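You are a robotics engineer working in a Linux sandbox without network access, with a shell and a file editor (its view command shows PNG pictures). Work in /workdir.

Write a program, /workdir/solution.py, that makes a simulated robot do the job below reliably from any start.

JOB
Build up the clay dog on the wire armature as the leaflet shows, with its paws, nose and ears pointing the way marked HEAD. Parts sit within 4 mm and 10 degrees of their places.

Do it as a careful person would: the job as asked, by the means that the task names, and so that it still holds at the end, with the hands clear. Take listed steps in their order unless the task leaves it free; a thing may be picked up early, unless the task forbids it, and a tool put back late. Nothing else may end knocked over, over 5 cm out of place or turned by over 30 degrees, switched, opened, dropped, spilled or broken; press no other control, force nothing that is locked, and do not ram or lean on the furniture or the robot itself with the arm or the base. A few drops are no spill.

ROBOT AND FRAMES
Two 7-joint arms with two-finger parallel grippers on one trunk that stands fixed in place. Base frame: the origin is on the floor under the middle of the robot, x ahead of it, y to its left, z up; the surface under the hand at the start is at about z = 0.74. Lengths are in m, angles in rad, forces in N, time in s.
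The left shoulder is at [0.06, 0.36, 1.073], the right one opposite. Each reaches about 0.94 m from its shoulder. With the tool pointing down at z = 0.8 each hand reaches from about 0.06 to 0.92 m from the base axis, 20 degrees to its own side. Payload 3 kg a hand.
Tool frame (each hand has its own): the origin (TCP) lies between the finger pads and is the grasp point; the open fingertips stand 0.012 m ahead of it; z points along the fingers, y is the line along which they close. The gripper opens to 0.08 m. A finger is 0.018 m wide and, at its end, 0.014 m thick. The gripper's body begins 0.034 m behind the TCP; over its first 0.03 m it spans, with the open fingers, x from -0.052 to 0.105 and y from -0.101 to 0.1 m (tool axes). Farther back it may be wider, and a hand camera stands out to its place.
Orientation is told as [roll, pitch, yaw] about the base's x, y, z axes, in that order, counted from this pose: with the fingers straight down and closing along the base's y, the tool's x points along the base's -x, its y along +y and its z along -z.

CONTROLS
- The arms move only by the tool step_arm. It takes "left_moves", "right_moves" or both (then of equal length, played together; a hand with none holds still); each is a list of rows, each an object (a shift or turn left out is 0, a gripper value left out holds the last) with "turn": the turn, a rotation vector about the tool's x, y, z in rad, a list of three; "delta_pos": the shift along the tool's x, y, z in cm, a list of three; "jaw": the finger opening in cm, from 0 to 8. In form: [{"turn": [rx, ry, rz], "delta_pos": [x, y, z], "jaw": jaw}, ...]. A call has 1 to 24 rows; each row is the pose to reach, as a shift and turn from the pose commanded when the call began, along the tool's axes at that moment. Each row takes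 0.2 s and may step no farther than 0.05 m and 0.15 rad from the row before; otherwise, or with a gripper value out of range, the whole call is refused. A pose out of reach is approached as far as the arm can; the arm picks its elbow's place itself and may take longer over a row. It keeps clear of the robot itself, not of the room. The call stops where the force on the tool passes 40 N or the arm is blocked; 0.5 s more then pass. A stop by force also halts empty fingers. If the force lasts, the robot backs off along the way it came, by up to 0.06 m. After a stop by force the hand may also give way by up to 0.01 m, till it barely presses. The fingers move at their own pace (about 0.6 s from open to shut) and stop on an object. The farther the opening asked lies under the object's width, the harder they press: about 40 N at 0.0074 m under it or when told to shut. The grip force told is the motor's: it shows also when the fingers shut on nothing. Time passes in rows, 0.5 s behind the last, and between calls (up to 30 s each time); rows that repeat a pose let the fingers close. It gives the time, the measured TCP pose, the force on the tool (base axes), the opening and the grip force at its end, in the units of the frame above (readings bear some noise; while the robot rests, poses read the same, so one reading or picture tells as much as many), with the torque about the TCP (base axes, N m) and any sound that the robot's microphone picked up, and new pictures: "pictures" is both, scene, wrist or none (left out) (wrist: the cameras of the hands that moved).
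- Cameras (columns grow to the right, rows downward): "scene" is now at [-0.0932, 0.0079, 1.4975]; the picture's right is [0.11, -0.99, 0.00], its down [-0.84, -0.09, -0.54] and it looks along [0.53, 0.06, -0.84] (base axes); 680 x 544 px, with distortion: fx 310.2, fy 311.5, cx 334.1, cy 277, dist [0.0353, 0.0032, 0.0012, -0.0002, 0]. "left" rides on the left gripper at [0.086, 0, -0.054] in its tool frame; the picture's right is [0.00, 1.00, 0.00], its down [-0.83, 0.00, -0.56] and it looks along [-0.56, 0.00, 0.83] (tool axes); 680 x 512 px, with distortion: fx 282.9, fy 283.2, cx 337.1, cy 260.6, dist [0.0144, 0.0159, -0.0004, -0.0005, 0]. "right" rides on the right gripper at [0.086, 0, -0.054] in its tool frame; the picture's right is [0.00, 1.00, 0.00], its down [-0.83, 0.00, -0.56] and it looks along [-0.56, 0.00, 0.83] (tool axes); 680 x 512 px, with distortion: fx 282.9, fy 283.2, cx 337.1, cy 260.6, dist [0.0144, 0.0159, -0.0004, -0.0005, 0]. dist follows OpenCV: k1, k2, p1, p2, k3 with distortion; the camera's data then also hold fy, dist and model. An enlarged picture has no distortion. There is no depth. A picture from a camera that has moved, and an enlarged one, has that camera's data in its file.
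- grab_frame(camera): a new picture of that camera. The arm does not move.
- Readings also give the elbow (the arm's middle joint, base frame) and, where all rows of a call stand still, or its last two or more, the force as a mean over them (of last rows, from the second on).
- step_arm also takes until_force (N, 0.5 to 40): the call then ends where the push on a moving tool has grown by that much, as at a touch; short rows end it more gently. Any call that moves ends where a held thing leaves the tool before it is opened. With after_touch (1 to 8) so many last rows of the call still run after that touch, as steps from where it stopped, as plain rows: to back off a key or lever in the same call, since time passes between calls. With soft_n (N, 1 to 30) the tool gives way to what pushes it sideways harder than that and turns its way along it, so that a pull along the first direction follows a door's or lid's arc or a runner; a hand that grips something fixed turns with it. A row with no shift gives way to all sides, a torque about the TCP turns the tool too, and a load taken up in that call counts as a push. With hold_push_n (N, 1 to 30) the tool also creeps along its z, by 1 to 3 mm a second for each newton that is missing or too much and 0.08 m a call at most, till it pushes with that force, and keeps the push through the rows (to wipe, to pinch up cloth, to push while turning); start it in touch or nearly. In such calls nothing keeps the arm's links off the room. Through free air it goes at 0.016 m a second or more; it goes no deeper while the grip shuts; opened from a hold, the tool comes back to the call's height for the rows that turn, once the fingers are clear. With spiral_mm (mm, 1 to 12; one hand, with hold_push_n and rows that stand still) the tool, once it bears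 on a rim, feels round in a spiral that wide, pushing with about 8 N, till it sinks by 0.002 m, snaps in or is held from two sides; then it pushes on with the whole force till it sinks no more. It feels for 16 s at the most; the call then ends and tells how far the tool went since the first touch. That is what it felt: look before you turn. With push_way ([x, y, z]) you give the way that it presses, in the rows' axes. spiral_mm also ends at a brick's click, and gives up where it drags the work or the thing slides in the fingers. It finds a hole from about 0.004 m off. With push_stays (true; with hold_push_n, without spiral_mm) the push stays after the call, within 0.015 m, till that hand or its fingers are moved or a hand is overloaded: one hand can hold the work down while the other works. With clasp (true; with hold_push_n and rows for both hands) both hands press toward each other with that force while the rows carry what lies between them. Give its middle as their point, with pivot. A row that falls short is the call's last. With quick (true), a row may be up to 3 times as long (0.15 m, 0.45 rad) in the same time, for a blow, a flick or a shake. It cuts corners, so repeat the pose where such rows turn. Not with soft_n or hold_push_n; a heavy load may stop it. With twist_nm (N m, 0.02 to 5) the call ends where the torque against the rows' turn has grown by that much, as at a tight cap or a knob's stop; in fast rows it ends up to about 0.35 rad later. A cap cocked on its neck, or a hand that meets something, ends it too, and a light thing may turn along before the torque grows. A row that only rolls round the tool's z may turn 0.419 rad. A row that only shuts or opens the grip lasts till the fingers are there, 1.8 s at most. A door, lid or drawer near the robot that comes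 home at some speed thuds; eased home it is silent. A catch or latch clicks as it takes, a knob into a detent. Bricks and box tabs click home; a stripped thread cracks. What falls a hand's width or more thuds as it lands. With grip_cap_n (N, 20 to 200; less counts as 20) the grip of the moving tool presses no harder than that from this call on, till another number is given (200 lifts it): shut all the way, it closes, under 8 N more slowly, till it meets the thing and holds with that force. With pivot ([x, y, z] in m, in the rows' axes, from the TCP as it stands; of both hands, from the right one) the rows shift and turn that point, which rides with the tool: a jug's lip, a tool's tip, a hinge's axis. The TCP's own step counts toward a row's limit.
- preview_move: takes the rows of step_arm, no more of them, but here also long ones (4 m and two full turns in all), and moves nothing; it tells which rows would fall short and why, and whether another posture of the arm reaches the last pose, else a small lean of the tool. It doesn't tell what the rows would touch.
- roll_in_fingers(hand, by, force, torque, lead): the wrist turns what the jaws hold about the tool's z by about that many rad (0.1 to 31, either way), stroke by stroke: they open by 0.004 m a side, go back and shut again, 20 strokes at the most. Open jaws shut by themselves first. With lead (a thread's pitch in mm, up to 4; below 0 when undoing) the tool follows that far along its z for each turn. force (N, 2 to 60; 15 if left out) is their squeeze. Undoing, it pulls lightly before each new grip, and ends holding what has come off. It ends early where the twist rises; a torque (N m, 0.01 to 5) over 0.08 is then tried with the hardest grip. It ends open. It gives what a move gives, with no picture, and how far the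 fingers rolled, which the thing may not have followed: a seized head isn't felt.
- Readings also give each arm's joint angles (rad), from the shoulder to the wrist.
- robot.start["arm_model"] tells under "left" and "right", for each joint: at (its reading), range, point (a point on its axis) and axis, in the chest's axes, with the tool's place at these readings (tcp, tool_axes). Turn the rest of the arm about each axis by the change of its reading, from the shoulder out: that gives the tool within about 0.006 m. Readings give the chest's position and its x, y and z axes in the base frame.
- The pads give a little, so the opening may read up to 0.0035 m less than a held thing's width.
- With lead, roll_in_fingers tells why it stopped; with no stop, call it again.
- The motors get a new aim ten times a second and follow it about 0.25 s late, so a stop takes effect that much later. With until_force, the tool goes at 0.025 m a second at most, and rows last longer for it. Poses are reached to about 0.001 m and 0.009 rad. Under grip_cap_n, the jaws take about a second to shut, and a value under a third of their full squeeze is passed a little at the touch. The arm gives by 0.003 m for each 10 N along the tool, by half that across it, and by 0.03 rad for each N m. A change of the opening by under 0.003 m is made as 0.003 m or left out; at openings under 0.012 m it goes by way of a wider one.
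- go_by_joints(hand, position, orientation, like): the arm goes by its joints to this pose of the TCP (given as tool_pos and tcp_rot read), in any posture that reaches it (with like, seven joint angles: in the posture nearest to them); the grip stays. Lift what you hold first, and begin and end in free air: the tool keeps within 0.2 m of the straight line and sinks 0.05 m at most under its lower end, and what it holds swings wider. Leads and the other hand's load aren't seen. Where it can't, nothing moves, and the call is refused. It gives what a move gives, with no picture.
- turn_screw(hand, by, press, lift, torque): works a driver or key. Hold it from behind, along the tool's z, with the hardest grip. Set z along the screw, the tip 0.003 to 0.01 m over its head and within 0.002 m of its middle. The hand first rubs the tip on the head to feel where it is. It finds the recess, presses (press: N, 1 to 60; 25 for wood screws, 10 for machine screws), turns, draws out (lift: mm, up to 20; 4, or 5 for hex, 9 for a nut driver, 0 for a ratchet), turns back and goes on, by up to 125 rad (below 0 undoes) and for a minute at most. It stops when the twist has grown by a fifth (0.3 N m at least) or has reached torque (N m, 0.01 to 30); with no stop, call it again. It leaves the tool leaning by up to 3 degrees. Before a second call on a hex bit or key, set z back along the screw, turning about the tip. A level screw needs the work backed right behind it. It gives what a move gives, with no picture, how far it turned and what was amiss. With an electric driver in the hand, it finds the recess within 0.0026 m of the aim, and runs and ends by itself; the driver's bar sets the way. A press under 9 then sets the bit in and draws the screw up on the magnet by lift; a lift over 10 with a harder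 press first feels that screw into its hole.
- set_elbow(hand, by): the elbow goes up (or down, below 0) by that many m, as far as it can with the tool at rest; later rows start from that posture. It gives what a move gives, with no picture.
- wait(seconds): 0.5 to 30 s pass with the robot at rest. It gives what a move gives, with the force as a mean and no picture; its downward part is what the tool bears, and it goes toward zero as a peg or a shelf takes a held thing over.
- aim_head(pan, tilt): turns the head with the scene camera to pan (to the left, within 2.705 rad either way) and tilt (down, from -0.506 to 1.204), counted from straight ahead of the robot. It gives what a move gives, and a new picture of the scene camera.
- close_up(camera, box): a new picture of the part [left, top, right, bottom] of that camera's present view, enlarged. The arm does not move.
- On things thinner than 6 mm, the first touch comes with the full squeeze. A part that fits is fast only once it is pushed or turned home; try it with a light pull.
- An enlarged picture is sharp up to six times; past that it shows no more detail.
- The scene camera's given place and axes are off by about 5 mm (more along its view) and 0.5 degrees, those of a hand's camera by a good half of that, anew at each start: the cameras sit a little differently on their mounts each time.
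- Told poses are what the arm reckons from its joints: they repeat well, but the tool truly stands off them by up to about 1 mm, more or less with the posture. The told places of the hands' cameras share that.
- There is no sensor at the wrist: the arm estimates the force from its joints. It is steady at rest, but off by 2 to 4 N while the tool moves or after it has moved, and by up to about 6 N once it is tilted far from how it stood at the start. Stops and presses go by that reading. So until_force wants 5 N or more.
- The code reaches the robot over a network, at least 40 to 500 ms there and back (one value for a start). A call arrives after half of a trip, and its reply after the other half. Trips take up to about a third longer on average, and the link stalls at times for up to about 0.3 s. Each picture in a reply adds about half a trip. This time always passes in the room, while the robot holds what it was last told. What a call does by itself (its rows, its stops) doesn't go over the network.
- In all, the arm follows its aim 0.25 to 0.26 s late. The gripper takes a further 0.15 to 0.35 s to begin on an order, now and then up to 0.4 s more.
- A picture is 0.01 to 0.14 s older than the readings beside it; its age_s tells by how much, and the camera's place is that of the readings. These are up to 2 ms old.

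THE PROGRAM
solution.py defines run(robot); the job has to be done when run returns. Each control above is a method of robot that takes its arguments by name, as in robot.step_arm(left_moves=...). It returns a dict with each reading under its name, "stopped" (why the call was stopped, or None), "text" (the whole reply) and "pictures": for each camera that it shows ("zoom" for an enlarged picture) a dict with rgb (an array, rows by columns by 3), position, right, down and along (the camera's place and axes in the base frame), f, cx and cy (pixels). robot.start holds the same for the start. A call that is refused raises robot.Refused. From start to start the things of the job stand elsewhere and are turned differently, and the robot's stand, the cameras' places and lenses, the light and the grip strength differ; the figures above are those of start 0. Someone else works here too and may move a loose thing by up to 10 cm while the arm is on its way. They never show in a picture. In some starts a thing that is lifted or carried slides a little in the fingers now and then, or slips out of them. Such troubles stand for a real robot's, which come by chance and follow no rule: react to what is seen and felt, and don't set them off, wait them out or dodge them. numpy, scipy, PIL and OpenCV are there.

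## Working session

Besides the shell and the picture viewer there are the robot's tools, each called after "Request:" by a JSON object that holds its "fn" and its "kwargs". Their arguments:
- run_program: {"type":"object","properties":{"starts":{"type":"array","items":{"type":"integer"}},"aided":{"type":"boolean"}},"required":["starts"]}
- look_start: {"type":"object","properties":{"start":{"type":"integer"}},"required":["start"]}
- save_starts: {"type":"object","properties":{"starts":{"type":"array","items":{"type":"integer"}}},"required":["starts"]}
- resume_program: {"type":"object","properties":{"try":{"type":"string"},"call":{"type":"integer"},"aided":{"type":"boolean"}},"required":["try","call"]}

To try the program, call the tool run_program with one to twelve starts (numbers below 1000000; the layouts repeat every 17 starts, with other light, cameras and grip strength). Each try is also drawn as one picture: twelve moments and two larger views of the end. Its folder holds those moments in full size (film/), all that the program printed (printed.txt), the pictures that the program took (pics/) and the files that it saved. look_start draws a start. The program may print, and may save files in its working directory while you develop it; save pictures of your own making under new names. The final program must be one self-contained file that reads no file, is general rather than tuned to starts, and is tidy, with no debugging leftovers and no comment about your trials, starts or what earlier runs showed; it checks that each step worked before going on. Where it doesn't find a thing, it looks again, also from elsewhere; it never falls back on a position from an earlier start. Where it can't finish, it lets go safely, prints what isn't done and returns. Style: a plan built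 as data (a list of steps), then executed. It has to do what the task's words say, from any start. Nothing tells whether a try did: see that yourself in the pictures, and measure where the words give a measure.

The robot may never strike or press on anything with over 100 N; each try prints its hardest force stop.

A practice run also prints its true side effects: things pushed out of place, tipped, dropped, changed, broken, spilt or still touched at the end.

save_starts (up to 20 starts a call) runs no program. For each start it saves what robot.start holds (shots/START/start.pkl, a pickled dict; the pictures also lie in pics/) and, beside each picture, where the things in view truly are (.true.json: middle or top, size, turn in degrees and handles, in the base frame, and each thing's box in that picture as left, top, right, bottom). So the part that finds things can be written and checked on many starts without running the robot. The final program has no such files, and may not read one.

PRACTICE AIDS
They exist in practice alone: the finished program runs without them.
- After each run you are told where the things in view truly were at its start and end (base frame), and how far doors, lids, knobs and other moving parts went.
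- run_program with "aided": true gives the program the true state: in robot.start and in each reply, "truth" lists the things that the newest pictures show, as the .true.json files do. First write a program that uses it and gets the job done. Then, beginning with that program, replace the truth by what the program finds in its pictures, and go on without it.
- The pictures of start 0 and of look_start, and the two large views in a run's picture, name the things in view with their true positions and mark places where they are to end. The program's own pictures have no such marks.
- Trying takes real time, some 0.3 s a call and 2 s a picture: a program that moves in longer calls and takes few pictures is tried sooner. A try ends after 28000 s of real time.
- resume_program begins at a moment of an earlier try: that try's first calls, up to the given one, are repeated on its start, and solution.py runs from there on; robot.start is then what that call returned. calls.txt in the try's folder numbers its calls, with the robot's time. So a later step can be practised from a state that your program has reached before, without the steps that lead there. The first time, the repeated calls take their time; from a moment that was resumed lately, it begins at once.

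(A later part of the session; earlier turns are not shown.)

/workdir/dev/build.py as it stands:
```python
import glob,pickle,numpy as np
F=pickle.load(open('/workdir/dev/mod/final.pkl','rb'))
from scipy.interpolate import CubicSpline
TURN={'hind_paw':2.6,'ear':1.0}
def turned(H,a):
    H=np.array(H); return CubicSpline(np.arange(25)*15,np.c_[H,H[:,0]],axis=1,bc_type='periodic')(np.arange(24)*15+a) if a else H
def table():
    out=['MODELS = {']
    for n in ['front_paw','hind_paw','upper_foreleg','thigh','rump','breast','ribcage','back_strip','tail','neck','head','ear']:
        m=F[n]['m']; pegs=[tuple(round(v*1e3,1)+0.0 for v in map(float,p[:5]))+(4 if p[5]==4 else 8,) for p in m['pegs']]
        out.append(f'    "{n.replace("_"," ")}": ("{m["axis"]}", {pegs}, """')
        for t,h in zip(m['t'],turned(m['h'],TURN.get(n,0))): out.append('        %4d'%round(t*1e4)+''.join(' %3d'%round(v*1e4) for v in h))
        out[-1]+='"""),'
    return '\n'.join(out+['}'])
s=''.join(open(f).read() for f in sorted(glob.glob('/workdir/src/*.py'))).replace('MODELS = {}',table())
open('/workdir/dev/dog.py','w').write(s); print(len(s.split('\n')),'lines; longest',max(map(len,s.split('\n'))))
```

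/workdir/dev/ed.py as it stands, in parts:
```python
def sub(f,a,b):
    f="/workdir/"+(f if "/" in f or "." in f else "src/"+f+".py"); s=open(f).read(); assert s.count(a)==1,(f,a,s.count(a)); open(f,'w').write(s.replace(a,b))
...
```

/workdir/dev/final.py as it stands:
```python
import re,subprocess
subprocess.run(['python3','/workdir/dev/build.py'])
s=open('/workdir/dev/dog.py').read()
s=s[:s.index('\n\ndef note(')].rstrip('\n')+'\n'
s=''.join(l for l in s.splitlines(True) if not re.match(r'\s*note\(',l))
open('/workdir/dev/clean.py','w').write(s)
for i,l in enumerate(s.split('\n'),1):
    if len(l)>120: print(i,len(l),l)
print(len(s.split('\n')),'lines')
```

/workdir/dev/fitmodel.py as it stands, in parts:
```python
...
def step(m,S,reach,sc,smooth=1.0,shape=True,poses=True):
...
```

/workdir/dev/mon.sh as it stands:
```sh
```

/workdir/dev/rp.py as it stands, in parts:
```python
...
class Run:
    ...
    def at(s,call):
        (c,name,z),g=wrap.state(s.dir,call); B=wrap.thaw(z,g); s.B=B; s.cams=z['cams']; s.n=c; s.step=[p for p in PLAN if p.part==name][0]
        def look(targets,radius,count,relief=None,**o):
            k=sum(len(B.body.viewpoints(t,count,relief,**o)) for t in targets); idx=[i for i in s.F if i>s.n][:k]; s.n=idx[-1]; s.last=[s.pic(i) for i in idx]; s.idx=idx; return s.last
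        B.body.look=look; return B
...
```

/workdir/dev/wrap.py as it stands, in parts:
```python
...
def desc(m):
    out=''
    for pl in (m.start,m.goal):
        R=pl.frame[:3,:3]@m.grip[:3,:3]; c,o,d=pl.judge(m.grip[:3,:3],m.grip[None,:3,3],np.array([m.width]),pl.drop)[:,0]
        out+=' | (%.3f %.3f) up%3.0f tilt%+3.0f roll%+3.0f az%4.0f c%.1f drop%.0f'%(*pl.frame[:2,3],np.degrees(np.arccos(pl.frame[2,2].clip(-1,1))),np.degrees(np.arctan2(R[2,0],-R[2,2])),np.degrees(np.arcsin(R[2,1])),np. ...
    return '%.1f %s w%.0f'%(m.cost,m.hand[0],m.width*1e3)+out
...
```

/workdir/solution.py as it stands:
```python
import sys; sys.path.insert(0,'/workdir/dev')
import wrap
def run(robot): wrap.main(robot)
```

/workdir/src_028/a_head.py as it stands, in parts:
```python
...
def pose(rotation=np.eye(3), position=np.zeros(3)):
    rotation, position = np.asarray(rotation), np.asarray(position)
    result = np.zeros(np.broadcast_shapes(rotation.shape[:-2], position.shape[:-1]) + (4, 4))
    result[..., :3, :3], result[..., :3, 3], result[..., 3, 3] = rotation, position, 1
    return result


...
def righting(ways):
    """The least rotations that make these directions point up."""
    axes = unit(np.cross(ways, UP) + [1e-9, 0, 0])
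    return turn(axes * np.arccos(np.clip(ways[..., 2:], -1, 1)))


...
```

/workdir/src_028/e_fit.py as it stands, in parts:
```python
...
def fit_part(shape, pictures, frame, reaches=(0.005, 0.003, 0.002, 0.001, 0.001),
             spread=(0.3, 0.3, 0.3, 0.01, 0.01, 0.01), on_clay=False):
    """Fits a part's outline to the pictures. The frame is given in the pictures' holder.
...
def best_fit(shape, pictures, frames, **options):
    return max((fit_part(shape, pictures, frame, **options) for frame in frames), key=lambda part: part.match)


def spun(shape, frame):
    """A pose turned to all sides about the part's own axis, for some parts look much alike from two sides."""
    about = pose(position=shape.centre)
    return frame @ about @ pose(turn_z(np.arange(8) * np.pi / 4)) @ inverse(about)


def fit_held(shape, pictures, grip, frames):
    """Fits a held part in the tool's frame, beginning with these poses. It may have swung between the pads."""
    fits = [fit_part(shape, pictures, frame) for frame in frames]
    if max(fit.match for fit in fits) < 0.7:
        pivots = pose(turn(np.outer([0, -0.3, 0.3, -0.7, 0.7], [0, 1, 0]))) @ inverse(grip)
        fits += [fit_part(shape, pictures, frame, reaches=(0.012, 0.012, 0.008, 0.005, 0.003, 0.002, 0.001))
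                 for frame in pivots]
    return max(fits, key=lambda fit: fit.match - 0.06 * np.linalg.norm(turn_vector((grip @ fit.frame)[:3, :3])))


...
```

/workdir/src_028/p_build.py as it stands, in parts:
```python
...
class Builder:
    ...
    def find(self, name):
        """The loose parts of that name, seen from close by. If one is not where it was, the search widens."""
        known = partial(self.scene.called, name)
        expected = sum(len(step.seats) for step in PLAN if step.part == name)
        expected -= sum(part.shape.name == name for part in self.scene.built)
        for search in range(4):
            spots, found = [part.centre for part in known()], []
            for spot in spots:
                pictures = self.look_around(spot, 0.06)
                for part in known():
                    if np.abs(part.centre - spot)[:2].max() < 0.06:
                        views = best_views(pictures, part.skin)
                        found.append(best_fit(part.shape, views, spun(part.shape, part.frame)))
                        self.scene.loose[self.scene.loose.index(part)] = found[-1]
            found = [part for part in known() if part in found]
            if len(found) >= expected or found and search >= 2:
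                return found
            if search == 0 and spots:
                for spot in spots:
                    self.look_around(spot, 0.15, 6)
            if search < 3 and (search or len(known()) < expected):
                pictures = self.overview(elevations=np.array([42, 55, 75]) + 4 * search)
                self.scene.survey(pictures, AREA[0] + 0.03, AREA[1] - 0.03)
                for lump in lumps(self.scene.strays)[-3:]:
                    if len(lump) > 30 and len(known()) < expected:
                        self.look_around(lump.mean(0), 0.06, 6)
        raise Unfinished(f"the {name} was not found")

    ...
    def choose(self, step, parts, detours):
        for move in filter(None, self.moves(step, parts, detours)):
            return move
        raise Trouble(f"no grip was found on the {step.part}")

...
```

```bash
cd /workdir/dev; export OMP_NUM_THREADS=1 OPENBLAS_NUM_THREADS=1; cat ed.py; cat > e30.py <<'E'
from ed import *
sub('e_fit','''def fit_held(''','''def levelled(part, pictures):
    """A part that seems to lean a little is taken to stand level, unless the pictures speak against it."""
    if part.frame[2, 2] < 0.97:
        return part
    axes = righting(part.frame[:3, 2]) @ part.frame[:3, :3]
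    level = fit_part(part.shape, pictures, pose(axes, part.centre - axes @ part.shape.centre),
                     spread=(0.002, 0.002, 0.3, 0.01, 0.01, 0.01))
    return level if level.match > part.match - 0.1 else part


def fit_held(''')
sub('p_build','''found.append(best_fit(part.shape, views, spun(part.shape, part.frame)))''','''found.append(levelled(best_fit(part.shape, views, spun(part.shape, part.frame)), views))''')
E
python3 e30.py; python3 final.py; cat > q8.py <<'E'
from rp import *
for run,call in (('257',1293),('240',1444),('223',1293),('256',1189),('258',205)):
    R=Run(run); B=R.at(call); parts=B.find(R.step.part); print(run,R.step.part,[(round(p.frame[2,2],4),round(p.match,2)) for p in parts],wrap.desc(B.choose(R.step,parts,[])),flush=True)
E
python3 q8.py
```

```text
def sub(f,a,b):
    f="/workdir/"+(f if "/" in f or "." in f else "src/"+f+".py"); s=open(f).read(); assert s.count(a)==1,(f,a,s.count(a)); open(f,'w').write(s.replace(a,b))
def cut(f,a,b,new):
    f="/workdir/"+(f if "/" in f or "." in f else "src/"+f+".py"); s=open(f).read(); i=s.index(a); j=s.index(b,i) if b else len(s); open(f,'w').write(s[:i]+new+s[j:])
2149 lines; longest 127
2135 lines
257 back strip [(np.float64(1.0), np.float64(0.77))] 1.5 l w27 | (0.298 -0.218) up  0 tilt -0 roll -0 az 122 c0.0 drop0 | (0.499 0.035) up  0 tilt +0 roll +0 az -90 c0.0 drop0
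240 back strip [(np.float64(1.0), np.float64(0.81))] 1.5 l w27 | (0.299 -0.216) up  0 tilt -0 roll -0 az 122 c0.0 drop0 | (0.500 0.035) up  0 tilt +0 roll +0 az -90 c0.0 drop0
223 back strip [(np.float64(1.0), np.float64(0.73))] 1.5 l w27 | (0.299 -0.218) up  0 tilt -0 roll -0 az 122 c0.0 drop0 | (0.500 0.035) up  0 tilt +0 roll +0 az -91 c0.0 drop0
256 back strip [(np.float64(1.0), np.float64(0.86))] 7.3 r w27 | (0.649 -0.100) up  0 tilt+30 roll -0 az-106 c0.0 drop0 | (0.499 -0.015) up  0 tilt+30 roll +0 az -83 c0.0 drop0
258 front paw [(np.float64(1.0), np.float64(0.91)), (np.float64(1.0), np.float64(0.91))] 4.3 l w17 | (0.366 -0.002) up  0 tilt+45 roll -0 az-104 c0.0 drop0 | (0.564 0.005) up  0 tilt+45 roll +0 az  -0 c0.8 drop1
```

```bash
cd /workdir; python3 dev/lint.py 2>/dev/null || (cd dev; python3 lint.py); cp dev/clean.py solution.py; cp dev/clean.py dev/clean_029.py; rm -rf src_028 src_029; cp -r src src_029; grep -n "note(\|open(\|import " solution.py; pkill -f mon.sh; nohup bash dev/mon.sh >/dev/null 2>&1 &
sleep 1
```

```text
unused def run
adapted {'change'}
postures {'arm'}
[]
12:from collections import namedtuple
13:from contextlib import contextmanager, suppress
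14:from functools import cached_property, lru_cache, partial
15:from itertools import product
17:import cv2
18:import numpy as np
19:from scipy import ndimage
20:from scipy.spatial import ConvexHull, cKDTree
21:from scipy.spatial.transform import Rotation
```

Request:
{"fn": "run_program", "kwargs": {"starts": [271,272,273,274,275,276,277,278,279,280]}}

```text
start 271: the program ran to its end; ended at 3492 s after 1855 calls; force stops 0; side effects: none; picture: runs/029_start271/film.png
truly, at the start (base frame, m): clay front paw middle [0.343, 0.183, 0.766], turned -55.0 degrees; clay front paw middle [0.365, 0.041, 0.766], turned 33.0 degrees; clay hind paw middle [0.495, -0.381, 0.767], turned 175.0 degrees; clay hind paw middle [0.453, -0.261, 0.779], turned -53.0 degrees; clay upper foreleg middle [0.43, 0.024, 0.764], turned -6.0 degrees; clay upper foreleg middle [0.489, 0.443, 0.764], turned 6.0 degrees; clay thigh middle [0.541, -0.185, 0.777], turned 42.0 degrees; clay thigh middle [0.473, -0.088, 0.751], turned -151.0 degrees; clay breast middle [0.558, 0.259, 0.788], turned -92.0 degrees; clay rump middle [0.379, -0.332, 0.771], turned -168.0 degrees; clay ribcage middle [0.718, -0.01, 0.773], turned -117.0 degrees; clay back strip middle [0.559, -0.27, 0.76], turned -172.0 degrees; clay neck middle [0.341, 0.354, 0.77], turned -179.0 degrees; clay tail middle [0.419, -0.017, 0.77], turned 131.0 degrees; clay head middle [0.696, 0.363, 0.759], turned 82.0 degrees; clay ear middle [0.344, 0.137, 0.755], turned -171.0 degrees
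truly, at the end (base frame, m): clay front paw middle [0.565, 0.109, 0.794], turned -90.0 degrees; clay front paw middle [0.535, 0.109, 0.794], turned -89.0 degrees; clay hind paw middle [0.537, -0.018, 0.795], turned -89.0 degrees; clay hind paw middle [0.565, -0.017, 0.795], turned -92.0 degrees; clay upper foreleg middle [0.535, 0.104, 0.844], turned -89.0 degrees; clay upper foreleg middle [0.564, 0.104, 0.844], turned -90.0 degrees; clay thigh middle [0.566, -0.015, 0.847], turned -90.0 degrees; clay thigh middle [0.536, -0.014, 0.847], turned -91.0 degrees; clay breast middle [0.551, 0.11, 0.904], turned -90.0 degrees; clay rump middle [0.55, -0.019, 0.903], turned -90.0 degrees; clay ribcage middle [0.55, 0.044, 0.895], turned -90.0 degrees; clay back strip middle [0.549, 0.036, 0.928], turned -90.0 degrees; clay neck middle [0.551, 0.119, 0.95], turned -90.0 degrees; clay tail middle [0.551, -0.034, 0.95], turned -90.0 degrees; clay head middle [0.552, 0.143, 0.983], turned -90.0 degrees; clay ear middle [0.541, 0.122, 1.008], turned -89.0 degrees
Trying again, as the fingers missed the thigh.
Trying again, as the thigh slipped.
Trying again, as the fingers missed the thigh.
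Trying again, as the thigh slipped.
Trying again, as the fingers missed the thigh.
Trying again, as the neck has shifted in the fingers.
The dog is built.

start 272: the program ran to its end; ended at 2972 s after 1707 calls; force stops 0; side effects: none; picture: runs/029_start272/film.png
truly, at the start (base frame, m): clay front paw middle [0.402, 0.099, 0.766], turned -36.0 degrees; clay front paw middle [0.385, 0.021, 0.766], turned 137.0 degrees; clay hind paw middle [0.294, -0.269, 0.767], turned -129.0 degrees; clay hind paw middle [0.299, -0.046, 0.767], turned -149.0 degrees; clay upper foreleg middle [0.6, 0.303, 0.776], turned 58.0 degrees; clay upper foreleg middle [0.515, 0.216, 0.776], turned -105.0 degrees; clay thigh middle [0.461, -0.399, 0.765], turned 131.0 degrees; clay thigh middle [0.485, -0.209, 0.777], turned -52.0 degrees; clay breast middle [0.587, 0.206, 0.788], turned -90.0 degrees; clay rump middle [0.619, -0.065, 0.771], turned -86.0 degrees; clay ribcage middle [0.406, -0.115, 0.764], turned -5.0 degrees; clay back strip middle [0.584, -0.363, 0.76], turned 112.0 degrees; clay neck middle [0.589, 0.425, 0.755], turned -170.0 degrees; clay tail middle [0.585, -0.25, 0.782], turned -23.0 degrees; clay head middle [0.391, 0.247, 0.766], turned -159.0 degrees; clay ear middle [0.525, 0.382, 0.755], turned -165.0 degrees
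truly, at the end (base frame, m): clay front paw middle [0.485, 0.059, 0.794], turned -88.0 degrees; clay hind paw middle [0.514, -0.069, 0.795], turned -91.0 degrees; clay hind paw middle [0.486, -0.068, 0.795], turned -89.0 degrees; clay upper foreleg middle [0.515, 0.053, 0.844], turned -89.0 degrees; clay upper foreleg middle [0.485, 0.053, 0.844], turned -90.0 degrees; clay thigh middle [0.485, -0.065, 0.847], turned -91.0 degrees; clay thigh middle [0.514, -0.064, 0.847], turned -90.0 degrees; clay breast middle [0.499, 0.06, 0.904], turned -90.0 degrees; clay rump middle [0.5, -0.069, 0.903], turned -90.0 degrees; clay ribcage middle [0.5, -0.006, 0.895], turned -90.0 degrees; clay back strip middle [0.501, -0.014, 0.928], turned -90.0 degrees; clay neck middle [0.499, 0.068, 0.95], turned -90.0 degrees; clay tail middle [0.5, -0.084, 0.95], turned -89.0 degrees; clay head middle [0.499, 0.091, 0.983], turned -91.0 degrees; clay ear middle [0.509, 0.07, 1.008], turned -88.0 degrees; clay ear middle [0.488, 0.07, 1.008], turned -92.0 degrees
Trying again, as the ribcage has shifted in the fingers.
Trying again, as the ribcage sits badly in the fingers.
The dog is built.

start 273: the program ran to its end; ended at 2690 s after 1561 calls; force stops 0; side effects: none; picture: runs/029_start273/film.png
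truly, at the start (base frame, m): clay front paw middle [0.303, 0.361, 0.766], turned -6.0 degrees; clay front paw middle [0.368, 0.061, 0.766], turned 87.0 degrees; clay hind paw middle [0.606, -0.345, 0.779], turned 128.0 degrees; clay hind paw middle [0.557, -0.411, 0.767], turned 89.0 degrees; clay upper foreleg middle [0.615, -0.006, 0.764], turned 75.0 degrees; clay upper foreleg middle [0.501, 0.414, 0.75], turned 33.0 degrees; clay thigh middle [0.659, -0.248, 0.765], turned 81.0 degrees; clay thigh middle [0.422, -0.426, 0.765], turned -86.0 degrees; clay breast middle [0.617, 0.119, 0.776], turned -123.0 degrees; clay rump middle [0.564, -0.197, 0.783], turned -118.0 degrees; clay ribcage middle [0.357, -0.066, 0.773], turned -116.0 degrees; clay back strip middle [0.649, -0.099, 0.748], turned -114.0 degrees; clay neck middle [0.665, 0.267, 0.77], turned -171.0 degrees; clay tail middle [0.28, -0.21, 0.77], turned -152.0 degrees; clay head middle [0.413, 0.407, 0.759], turned -1.0 degrees; clay ear middle [0.3, 0.197, 0.755], turned 73.0 degrees
truly, at the end (base frame, m): clay front paw middle [0.486, 0.06, 0.794], turned -91.0 degrees; clay front paw middle [0.515, 0.059, 0.794], turned -90.0 degrees; clay hind paw middle [0.513, -0.068, 0.795], turned -91.0 degrees; clay hind paw middle [0.485, -0.068, 0.795], turned -91.0 degrees; clay upper foreleg middle [0.486, 0.054, 0.844], turned -90.0 degrees; clay upper foreleg middle [0.515, 0.053, 0.844], turned -88.0 degrees; clay thigh middle [0.485, -0.064, 0.847], turned -91.0 degrees; clay thigh middle [0.514, -0.065, 0.847], turned -90.0 degrees; clay breast middle [0.5, 0.059, 0.904], turned -89.0 degrees; clay rump middle [0.5, -0.068, 0.903], turned -92.0 degrees; clay ribcage middle [0.5, -0.006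, 0.895], turned -91.0 degrees; clay back strip middle [0.499, -0.014, 0.928], turned -90.0 degrees; clay neck middle [0.501, 0.068, 0.95], turned -89.0 degrees; clay tail middle [0.5, -0.083, 0.95], turned -92.0 degrees; clay head middle [0.501, 0.091, 0.983], turned -89.0 degrees; clay ear middle [0.512, 0.071, 1.008], turned -86.0 degrees
The dog is built.

start 274: the program ran to its end; ended at 3423 s after 1986 calls; force stops 0; side effects: none; picture: runs/029_start274/film.png
truly, at the start (base frame, m): clay front paw middle [0.345, 0.13, 0.766], turned -110.0 degrees; clay front paw middle [0.65, 0.327, 0.766], turned -99.0 degrees; clay hind paw middle [0.473, -0.371, 0.767], turned -26.0 degrees; clay hind paw middle [0.283, 0.067, 0.767], turned 137.0 degrees; clay upper foreleg middle [0.316, 0.008, 0.764], turned -29.0 degrees; clay upper foreleg middle [0.293, 0.369, 0.75], turned -102.0 degrees; clay thigh middle [0.319, -0.079, 0.765], turned 2.0 degrees; clay thigh middle [0.653, -0.158, 0.765], turned -137.0 degrees; clay breast middle [0.621, 0.112, 0.776], turned -10.0 degrees; clay rump middle [0.602, 0.035, 0.771], turned 84.0 degrees; clay ribcage middle [0.49, -0.241, 0.785], turned -43.0 degrees; clay back strip middle [0.299, -0.217, 0.748], turned 122.0 degrees; clay neck middle [0.476, 0.343, 0.782], turned 91.0 degrees; clay tail middle [0.36, -0.376, 0.77], turned -45.0 degrees; clay head middle [0.396, 0.529, 0.759], turned -132.0 degrees; clay ear middle [0.478, 0.236, 0.755], turned -53.0 degrees
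truly, at the end (base frame, m): clay front paw middle [0.485, 0.11, 0.794], turned -89.0 degrees; clay front paw middle [0.514, 0.109, 0.794], turned -88.0 degrees; clay hind paw middle [0.514, -0.018, 0.795], turned -90.0 degrees; clay hind paw middle [0.485, -0.018, 0.795], turned -92.0 degrees; clay upper foreleg middle [0.485, 0.104, 0.844], turned -90.0 degrees; clay thigh middle [0.485, -0.015, 0.847], turned -90.0 degrees; clay thigh middle [0.515, -0.014, 0.847], turned -91.0 degrees; clay breast middle [0.5, 0.11, 0.904], turned -90.0 degrees; clay rump middle [0.5, -0.018, 0.903], turned -90.0 degrees; clay ribcage middle [0.5, 0.043, 0.895], turned -90.0 degrees; clay back strip middle [0.501, 0.035, 0.928], turned -90.0 degrees; clay neck middle [0.501, 0.118, 0.95], turned -90.0 degrees; clay tail middle [0.501, -0.033, 0.95], turned -87.0 degrees; clay head middle [0.5, 0.142, 0.983], turned -88.0 degrees; clay ear middle [0.511, 0.122, 1.008], turned -87.0 degrees; clay ear middle [0.49, 0.121, 1.008], turned -89.0 degrees
Trying again, as the hind paw has shifted in the fingers.
Trying again, as the hind paw has shifted in the fingers.
Trying again, as the hind paw has shifted in the fingers.
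Trying again, as the rump has shifted in the fingers.
Trying again, as the fingers missed the ear.
The dog is built.

start 275: the program ran to its end; ended at 2606 s after 1573 calls; force stops 0; side effects: none; picture: runs/029_start275/film.png
truly, at the start (base frame, m): clay front paw middle [0.385, -0.085, 0.766], turned 57.0 degrees; clay front paw middle [0.37, -0.003, 0.766], turned 167.0 degrees; clay hind paw middle [0.364, -0.313, 0.767], turned -112.0 degrees; clay hind paw middle [0.438, -0.175, 0.767], turned 158.0 degrees; clay upper foreleg middle [0.436, -0.122, 0.764], turned -162.0 degrees; clay upper foreleg middle [0.393, 0.344, 0.764], turned -149.0 degrees; clay thigh middle [0.722, -0.096, 0.765], turned -9.0 degrees; clay thigh middle [0.444, -0.41, 0.777], turned 68.0 degrees; clay breast middle [0.455, 0.39, 0.777], turned -43.0 degrees; clay rump middle [0.441, -0.494, 0.777], turned -163.0 degrees; clay ribcage middle [0.428, -0.297, 0.785], turned -93.0 degrees; clay back strip middle [0.716, -0.253, 0.748], turned -19.0 degrees; clay neck middle [0.506, 0.168, 0.782], turned -169.0 degrees; clay tail middle [0.637, -0.427, 0.782], turned 156.0 degrees; clay head middle [0.659, 0.238, 0.771], turned 57.0 degrees; clay ear middle [0.561, 0.21, 0.767], turned 84.0 degrees
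truly, at the end (base frame, m): clay front paw middle [0.536, 0.01, 0.794], turned -89.0 degrees; clay front paw middle [0.565, 0.01, 0.794], turned -94.0 degrees; clay hind paw middle [0.564, -0.118, 0.795], turned -93.0 degrees; clay hind paw middle [0.534, -0.118, 0.795], turned -90.0 degrees; clay upper foreleg middle [0.535, 0.003, 0.844], turned -90.0 degrees; clay upper foreleg middle [0.565, 0.005, 0.844], turned -90.0 degrees; clay thigh middle [0.565, -0.114, 0.847], turned -91.0 degrees; clay thigh middle [0.535, -0.114, 0.847], turned -91.0 degrees; clay breast middle [0.549, 0.01, 0.904], turned -89.0 degrees; clay rump middle [0.55, -0.118, 0.903], turned -91.0 degrees; clay ribcage middle [0.55, -0.056, 0.895], turned -90.0 degrees; clay back strip middle [0.549, -0.064, 0.928], turned -89.0 degrees; clay neck middle [0.549, 0.019, 0.95], turned -89.0 degrees; clay tail middle [0.55, -0.133, 0.95], turned -90.0 degrees; clay head middle [0.549, 0.043, 0.983], turned -89.0 degrees; clay ear middle [0.559, 0.022, 1.008], turned -85.0 degrees
Trying again, as the back strip sits badly in the fingers.
The dog is built.

start 276: the program ran to its end; ended at 2778 s after 1684 calls; force stops 0; side effects: none; picture: runs/029_start276/film.png
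truly, at the start (base frame, m): clay front paw middle [0.363, 0.006, 0.766], turned -87.0 degrees; clay front paw middle [0.314, 0.028, 0.766], turned 81.0 degrees; clay hind paw middle [0.671, -0.043, 0.767], turned -92.0 degrees; clay hind paw middle [0.632, -0.088, 0.767], turned -71.0 degrees; clay upper foreleg middle [0.618, -0.014, 0.764], turned -13.0 degrees; clay upper foreleg middle [0.506, 0.423, 0.764], turned -116.0 degrees; clay thigh middle [0.488, -0.3, 0.777], turned 56.0 degrees; clay thigh middle [0.367, -0.075, 0.765], turned 161.0 degrees; clay breast middle [0.351, 0.091, 0.776], turned -169.0 degrees; clay rump middle [0.632, -0.271, 0.783], turned 7.0 degrees; clay ribcage middle [0.35, -0.297, 0.773], turned 114.0 degrees; clay back strip middle [0.656, -0.345, 0.76], turned 161.0 degrees; clay neck middle [0.642, 0.223, 0.77], turned -151.0 degrees; clay tail middle [0.548, -0.278, 0.782], turned -9.0 degrees; clay head middle [0.623, 0.336, 0.768], turned 41.0 degrees; clay ear middle [0.424, 0.373, 0.767], turned -157.0 degrees
truly, at the end (base frame, m): clay front paw middle [0.486, 0.06, 0.794], turned -89.0 degrees; clay hind paw middle [0.486, -0.067, 0.795], turned -91.0 degrees; clay hind paw middle [0.513, -0.068, 0.795], turned -91.0 degrees; clay upper foreleg middle [0.486, 0.054, 0.844], turned -91.0 degrees; clay upper foreleg middle [0.515, 0.053, 0.844], turned -91.0 degrees; clay thigh middle [0.486, -0.064, 0.847], turned -91.0 degrees; clay thigh middle [0.514, -0.064, 0.847], turned -92.0 degrees; clay breast middle [0.5, 0.06, 0.904], turned -90.0 degrees; clay rump middle [0.499, -0.068, 0.903], turned -89.0 degrees; clay ribcage middle [0.5, -0.006, 0.895], turned -91.0 degrees; clay back strip middle [0.5, -0.014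, 0.928], turned -90.0 degrees; clay neck middle [0.501, 0.069, 0.95], turned -90.0 degrees; clay tail middle [0.5, -0.083, 0.95], turned -90.0 degrees; clay head middle [0.501, 0.094, 0.983], turned -90.0 degrees; clay ear middle [0.511, 0.073, 1.008], turned -90.0 degrees; clay ear middle [0.491, 0.074, 1.008], turned -89.0 degrees
Trying again, as the fingers missed the ear.
The dog is built.

start 277: the program ran to its end; ended at 4139 s after 2196 calls; force stops 0; side effects: none; picture: runs/029_start277/film.png
truly, at the start (base frame, m): clay front paw middle [0.696, 0.172, 0.766], turned 130.0 degrees; clay front paw middle [0.351, 0.305, 0.766], turned 171.0 degrees; clay hind paw middle [0.368, -0.078, 0.767], turned -47.0 degrees; clay hind paw middle [0.36, -0.266, 0.749], turned 97.0 degrees; clay upper foreleg middle [0.635, 0.422, 0.776], turned -158.0 degrees; clay upper foreleg middle [0.565, 0.511, 0.764], turned -51.0 degrees; clay thigh middle [0.76, -0.149, 0.765], turned 80.0 degrees; clay thigh middle [0.393, -0.208, 0.75], turned 94.0 degrees; clay breast middle [0.346, 0.135, 0.776], turned -38.0 degrees; clay rump middle [0.408, 0.039, 0.771], turned 72.0 degrees; clay ribcage middle [0.484, -0.306, 0.773], turned 3.0 degrees; clay back strip middle [0.678, -0.303, 0.76], turned 171.0 degrees; clay neck middle [0.387, 0.398, 0.77], turned -171.0 degrees; clay tail middle [0.364, -0.127, 0.77], turned 20.0 degrees; clay head middle [0.415, 0.515, 0.759], turned 43.0 degrees; clay ear middle [0.614, 0.464, 0.767], turned -129.0 degrees
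truly, at the end (base frame, m): clay front paw middle [0.535, 0.159, 0.794], turned -89.0 degrees; clay hind paw middle [0.564, 0.032, 0.795], turned -90.0 degrees; clay hind paw middle [0.535, 0.033, 0.795], turned -91.0 degrees; clay upper foreleg middle [0.535, 0.153, 0.844], turned -89.0 degrees; clay upper foreleg middle [0.565, 0.154, 0.844], turned -91.0 degrees; clay thigh middle [0.535, 0.036, 0.847], turned -90.0 degrees; clay breast middle [0.55, 0.16, 0.904], turned -89.0 degrees; clay rump middle [0.55, 0.032, 0.903], turned -89.0 degrees; clay ribcage middle [0.549, 0.094, 0.895], turned -90.0 degrees; clay back strip middle [0.549, 0.086, 0.928], turned -90.0 degrees; clay neck middle [0.551, 0.169, 0.95], turned -90.0 degrees; clay tail middle [0.551, 0.017, 0.95], turned -90.0 degrees; clay head middle [0.55, 0.193, 0.983], turned -91.0 degrees; clay ear middle [0.54, 0.173, 1.008], turned -90.0 degrees; clay ear middle [0.56, 0.173, 1.008], turned -87.0 degrees
Trying again, as the hind paw slipped.
Trying again, as the fingers missed the thigh.
Trying again, as the thigh has shifted in the fingers.
Trying again, as the breast is no longer where it was.
The dog is built.

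start 278: the program ran to its end; ended at 2985 s after 1734 calls; force stops 0; side effects: none; picture: runs/029_start278/film.png
truly, at the start (base frame, m): clay front paw middle [0.228, -0.145, 0.766], turned -37.0 degrees; clay front paw middle [0.315, 0.356, 0.766], turned -8.0 degrees; clay hind paw middle [0.477, -0.347, 0.779], turned 63.0 degrees; clay hind paw middle [0.412, -0.385, 0.779], turned -33.0 degrees; clay upper foreleg middle [0.557, 0.138, 0.776], turned -94.0 degrees; clay upper foreleg middle [0.233, 0.063, 0.764], turned 53.0 degrees; clay thigh middle [0.36, -0.434, 0.765], turned 75.0 degrees; clay thigh middle [0.423, -0.467, 0.765], turned -94.0 degrees; clay breast middle [0.458, 0.149, 0.788], turned -92.0 degrees; clay rump middle [0.601, -0.086, 0.771], turned 38.0 degrees; clay ribcage middle [0.622, -0.288, 0.773], turned 147.0 degrees; clay back strip middle [0.553, -0.401, 0.76], turned 8.0 degrees; clay neck middle [0.42, 0.285, 0.782], turned -73.0 degrees; clay tail middle [0.307, -0.365, 0.782], turned 77.0 degrees; clay head middle [0.328, -0.041, 0.759], turned 79.0 degrees; clay ear middle [0.493, 0.266, 0.767], turned -9.0 degrees
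truly, at the end (base frame, m): clay front paw middle [0.435, 0.01, 0.794], turned -91.0 degrees; clay hind paw middle [0.465, -0.118, 0.795], turned -90.0 degrees; clay hind paw middle [0.435, -0.118, 0.795], turned -90.0 degrees; clay upper foreleg middle [0.465, 0.004, 0.844], turned -90.0 degrees; clay upper foreleg middle [0.435, 0.004, 0.844], turned -91.0 degrees; clay thigh middle [0.435, -0.115, 0.847], turned -90.0 degrees; clay thigh middle [0.464, -0.115, 0.847], turned -90.0 degrees; clay breast middle [0.45, 0.01, 0.904], turned -90.0 degrees; clay rump middle [0.45, -0.119, 0.903], turned -90.0 degrees; clay ribcage middle [0.45, -0.056, 0.895], turned -90.0 degrees; clay back strip middle [0.45, -0.065, 0.928], turned -90.0 degrees; clay neck middle [0.451, 0.018, 0.95], turned -91.0 degrees; clay tail middle [0.45, -0.134, 0.95], turned -89.0 degrees; clay head middle [0.451, 0.042, 0.983], turned -89.0 degrees; clay ear middle [0.441, 0.021, 1.008], turned -85.0 degrees; clay ear middle [0.462, 0.022, 1.008], turned -92.0 degrees
Trying again, as the ribcage slipped.
Trying again, as the tail has shifted in the fingers.
The dog is built.

start 279: the program ran to its end; ended at 4654 s after 1784 calls; force stops 0; side effects: none; picture: runs/029_start279/film.png
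truly, at the start (base frame, m): clay front paw middle [0.547, 0.128, 0.766], turned -177.0 degrees; clay front paw middle [0.283, 0.243, 0.766], turned 68.0 degrees; clay hind paw middle [0.364, 0.058, 0.767], turned 46.0 degrees; clay hind paw middle [0.605, -0.225, 0.748], turned 95.0 degrees; clay upper foreleg middle [0.311, 0.514, 0.75], turned 180.0 degrees; clay upper foreleg middle [0.505, 0.492, 0.764], turned -141.0 degrees; clay thigh middle [0.512, -0.29, 0.765], turned -46.0 degrees; clay thigh middle [0.475, -0.195, 0.777], turned 70.0 degrees; clay breast middle [0.385, 0.534, 0.776], turned -7.0 degrees; clay rump middle [0.304, -0.325, 0.771], turned -37.0 degrees; clay ribcage middle [0.279, -0.016, 0.773], turned 20.0 degrees; clay back strip middle [0.514, -0.094, 0.76], turned 162.0 degrees; clay neck middle [0.362, 0.433, 0.782], turned 143.0 degrees; clay tail middle [0.439, -0.29, 0.77], turned -24.0 degrees; clay head middle [0.59, 0.212, 0.759], turned 47.0 degrees; clay ear middle [0.29, 0.144, 0.755], turned 39.0 degrees
truly, at the end (base frame, m): clay front paw middle [0.464, 0.16, 0.794], turned -90.0 degrees; clay front paw middle [0.436, 0.16, 0.794], turned -89.0 degrees; clay hind paw middle [0.434, 0.032, 0.795], turned -91.0 degrees; clay hind paw middle [0.463, 0.032, 0.795], turned -92.0 degrees; clay upper foreleg middle [0.317, 0.509, 0.75], turned -172.0 degrees; clay upper foreleg middle [0.505, 0.492, 0.764], turned -141.0 degrees; clay thigh middle [0.512, -0.29, 0.765], turned -46.0 degrees; clay thigh middle [0.475, -0.195, 0.777], turned 70.0 degrees; clay breast middle [0.467, 0.531, 0.776], turned 9.0 degrees; clay rump middle [0.304, -0.325, 0.771], turned -37.0 degrees; clay ribcage middle [0.279, -0.016, 0.773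], turned 20.0 degrees; clay back strip middle [0.514, -0.094, 0.76], turned 162.0 degrees; clay neck middle [0.362, 0.433, 0.782], turned 143.0 degrees; clay tail middle [0.439, -0.29, 0.77], turned -24.0 degrees; clay head middle [0.59, 0.212, 0.759], turned 47.0 degrees; clay ear middle [0.29, 0.144, 0.755], turned 39.0 degrees
Trying again, as the fingers missed the upper foreleg.
Trying again, as the breast is no longer where it was.
Trying again, as the breast is no longer where it was.
Trying again, as the breast is no longer where it was.
Trying again, as the breast is no longer where it was.
Trying again, as the breast is no longer where it was.
Trying again, as the breast is no longer where it was.
Trying again, as the breast is no longer where it was.
Trying again, as the breast is no longer where it was.
Trying again, as the breast is no longer where it was.
Trying again, as the breast is no longer where it was.
Trying again, as the breast is no longer where it was.
Trying again, as the breast is no longer where it was.
Trying again, as the breast is no longer where it was.
Trying again, as the breast is no longer where it was.
Trying again, as the breast is no longer where it was.
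Trying again, as the breast is no longer where it was.
Trying again, as the breast is no longer where it was.
Trying again, as the breast is no longer where it was.
Trying again, as the breast is no longer where it was.
Trying again, as the breast is no longer where it was.
Trying again, as the breast is no longer where it was.
Trying again, as the breast is no longer where it was.
Trying again, as the breast is no longer where it was.
Trying again, as the breast is no longer where it was.
Trying again, as the breast is no longer where it was.
Trying again, as the breast is no longer where it was.
Trying again, as the breast is no longer where it was.
Trying again, as the breast is no longer where it was.
Trying again, as the breast is no longer where it was.
Trying again, as the breast is no longer where it was.
Trying again, as the breast is no longer where it was.
Stopped, as the upper foreleg could not be put on. Not done: upper foreleg, thigh, rump, breast, ribcage, back strip, tail, neck, head, ear.

start 280: the program ran to its end; ended at 3320 s after 1860 calls; force stops 0; side effects: none; picture: runs/029_start280/film.png
truly, at the start (base frame, m): clay front paw middle [0.34, 0.003, 0.766], turned 171.0 degrees; clay front paw middle [0.306, 0.392, 0.766], turned 12.0 degrees; clay hind paw middle [0.483, -0.386, 0.767], turned 167.0 degrees; clay hind paw middle [0.405, -0.235, 0.779], turned -109.0 degrees; clay upper foreleg middle [0.637, 0.248, 0.764], turned -14.0 degrees; clay upper foreleg middle [0.639, 0.331, 0.764], turned -131.0 degrees; clay thigh middle [0.55, -0.349, 0.765], turned 163.0 degrees; clay thigh middle [0.592, -0.167, 0.777], turned 100.0 degrees; clay breast middle [0.36, 0.119, 0.776], turned 15.0 degrees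; clay rump middle [0.677, -0.175, 0.771], turned -12.0 degrees; clay ribcage middle [0.374, -0.073, 0.773], turned -159.0 degrees; clay back strip middle [0.629, -0.081, 0.754], turned 49.0 degrees; clay neck middle [0.45, 0.226, 0.782], turned -149.0 degrees; clay tail middle [0.627, -0.241, 0.77], turned -91.0 degrees; clay head middle [0.482, 0.473, 0.754], turned -24.0 degrees; clay ear middle [0.383, 0.469, 0.755], turned -72.0 degrees
truly, at the end (base frame, m): clay front paw middle [0.486, 0.11, 0.794], turned -89.0 degrees; clay front paw middle [0.515, 0.11, 0.794], turned -89.0 degrees; clay hind paw middle [0.486, -0.017, 0.795], turned -90.0 degrees; clay hind paw middle [0.514, -0.017, 0.795], turned -91.0 degrees; clay upper foreleg middle [0.486, 0.105, 0.844], turned -89.0 degrees; clay upper foreleg middle [0.515, 0.104, 0.844], turned -90.0 degrees; clay thigh middle [0.515, -0.014, 0.847], turned -90.0 degrees; clay thigh middle [0.486, -0.014, 0.847], turned -92.0 degrees; clay breast middle [0.501, 0.111, 0.904], turned -90.0 degrees; clay rump middle [0.501, -0.018, 0.903], turned -90.0 degrees; clay ribcage middle [0.501, 0.045, 0.895], turned -88.0 degrees; clay back strip middle [0.502, 0.038, 0.928], turned -88.0 degrees; clay neck middle [0.501, 0.12, 0.95], turned -90.0 degrees; clay tail middle [0.501, -0.034, 0.95], turned -87.0 degrees; clay head middle [0.502, 0.143, 0.983], turned -90.0 degrees; clay ear middle [0.513, 0.123, 1.008], turned -91.0 degrees
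Trying again, as the hind paw sits badly in the fingers.
Trying again, as the left hand did not get there: stopped in row 5 (left hand): the held thing left the tool; the commanded pose is now the measured one.
Trying again, as the head has shifted in the fingers.
Trying again, as the head slipped.
Trying again, as the fingers missed the head.
The dog is built.
```

```bash
cd /workdir; cmp solution.py dev/clean_029.py && echo same; ls runs/029_start279 | head; ls runs/029_start279/pics | wc -l; sed -n '/    def find(self/,/    def measure/p;/    def moves(self/,/    def hemmed_in/p;/    def prepare(self/,/    def withdraw/p' src/p_build.py; awk 'NR%15==1' /tmp/mon.txt | head -12
```

```text
same
calls.txt
film
film.png
pics
printed.txt
solution.py
1026
    def find(self, name):
        """The loose parts of that name, seen from close by. If one is not where it was, the search widens."""
        known = partial(self.scene.called, name)
        expected = sum(len(step.seats) for step in PLAN if step.part == name)
        expected -= sum(part.shape.name == name for part in self.scene.built)
        for search in range(4):
            spots, found = [part.centre for part in known()], []
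            for spot in spots:
                pictures = self.look_around(spot, 0.06)
                for part in known():
                    if np.abs(part.centre - spot)[:2].max() < 0.06:
                        views = best_views(pictures, part.skin)
                        found.append(levelled(best_fit(part.shape, views, spun(part.shape, part.frame)), views))
                        self.scene.loose[self.scene.loose.index(part)] = found[-1]
            found = [part for part in known() if part in found]
            if len(found) >= expected or found and search >= 2:
                return found
            if search == 0 and spots:
                for spot in spots:
                    self.look_around(spot, 0.15, 6)
            if search < 3 and (search or len(known()) < expected):
                pictures = self.overview(elevations=np.array([42, 55, 75]) + 4 * search)
                self.scene.survey(pictures, AREA[0] + 0.03, AREA[1] - 0.03)
                for lump in lumps(self.scene.strays)[-3:]:
                    if len(lump) > 30 and len(known()) < expected:
                        self.look_around(lump.mean(0), 0.06, 6)
        raise Unfinished(f"the {name} was not found")

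    def measure(self, move, grip):
    def moves(self, step, parts, detours):
        """Yields the next move as each way of finding one gives it, or None, from the safest to the riskiest.

        Of a pair, one that does not stand upright goes first, while both seats are still free. The more
        detours by way of the table have been made, the more leeway is given."""
        scene, arms, shape = self.scene, self.body.arms, self.shapes[step.part]
        starts = [Place(shape, part.frame, scene.relief(part), self.shunned) for part in parts]
        starts = [start for start in starts if not start.covered()]
        lying = [start for start in starts if start.frame[2, 2] < 0.7]
        relief, entry = scene.relief(), step.peg_top / 1000 - step.seats[0][2] / 1000

        def seats(drop, angles=(0,)):
            return [Place(shape, seat @ pose(turn_z(angle)), relief, self.shunned, min(drop, entry / 3), entry)
                    for angle in np.radians(angles) for seat in self.seats(step)]
        leeways = LEEWAYS[min(sum(not detour.low and detour.shape is shape for detour in detours) // 3, 2):]
        for group in filter(None, [lying, starts]):
            yield cheapest_move(arms, group, seats(LEEWAYS[0][1]), SURE)
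            for start in group if len(detours) < 9 else ():
                yield find_easing(arms, scene, start, len(detours))
            for limit, drop, depth in leeways:
                if limit > RISKIEST:
                    yield from map(self.aside, scene.neighbours(group, 0.04))
                goals = seats(drop)
                yield cheapest_move(arms, group, goals, limit + 2 * bool(detours))
                for start in group:
                    yield find_staging(arms, start, goals, scene.free_spots(start), limit, depth, detours)
                for goal in seats(drop, [40, -40, 80, -80, 120, -120, 160, -160] * step.spins):
                    yield cheapest_move(arms, group, [goal], limit)
        for start in lying:
            yield find_tipping(arms, start, scene.free_spots(start), LEEWAYS[-1][0], detours)
        for other in scene.neighbours(parts, 0.07):
            yield self.aside(other, 16)

    def choose(self, step, parts, detours):
        for move in filter(None, self.moves(step, parts, detours)):
            return move
        raise Trouble(f"no grip was found on the {step.part}")

    def aside(self, part, limit=None):
        """A move that takes a loose part to a free spot: with a sure grip, or low, or else within a cost limit."""
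        start = Place(part.shape, part.frame, self.scene.relief(part), self.shunned)
        if start.covered():
            return None
        staging = partial(find_staging, self.body.arms, start, [], self.scene.free_spots(start))
        return staging(SURE) or find_shift(self.body.arms, self.scene, start) or limit and staging(limit)

    def hemmed_in(self, step):
    def prepare(self, step):
        """Moves the parts of a step out of any nook that the growing dog would close."""
        for _ in range(3):
            if not self.hemmed_in(step):
                return
            self.find(step.part)
            for move in filter(None, (self.aside(part, 16) for part in self.hemmed_in(step))):
                with suppress(Trouble):
                    self.perform(step, move)

    def build(self, step):
        """Fills the seats of a step."""
        detours = []
        for _ in range(self.ATTEMPTS * len(step.seats)):
            try:
                note("ATTEMPT", self, step)
                move = self.choose(step, self.find(step.part), detours)
                self.perform(step, move)
                detour = Detour(move.goal.frame[2, :3], move.goal.shape, move.goal.low)
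                detours = [] if move.goal.entry else detours + [detour]
            except Trouble as trouble:
                print(f"Trying again, as {trouble}.")
            if not self.seats(step):
                return
        raise Unfinished(f"the {step.part} could not be put on")

    def withdraw(self):
03:32:29 440 3543 1 0.72
03:40:00 2660 1323 41 9.76
03:47:32 2749 1235 41 1.27
03:55:03 2713 1270 41 1.38
04:02:34 2716 1268 41 1.57
04:10:05 2662 1321 41 2.39
04:17:36 2717 1267 41 1.39
04:25:07 2026 1958 29 0.95
04:32:38 1123 2861 13 0.45
04:40:09 852 3132 9 0.72
04:47:39 596 3387 5 0.39
04:55:10 591 3393 5 0.59
```

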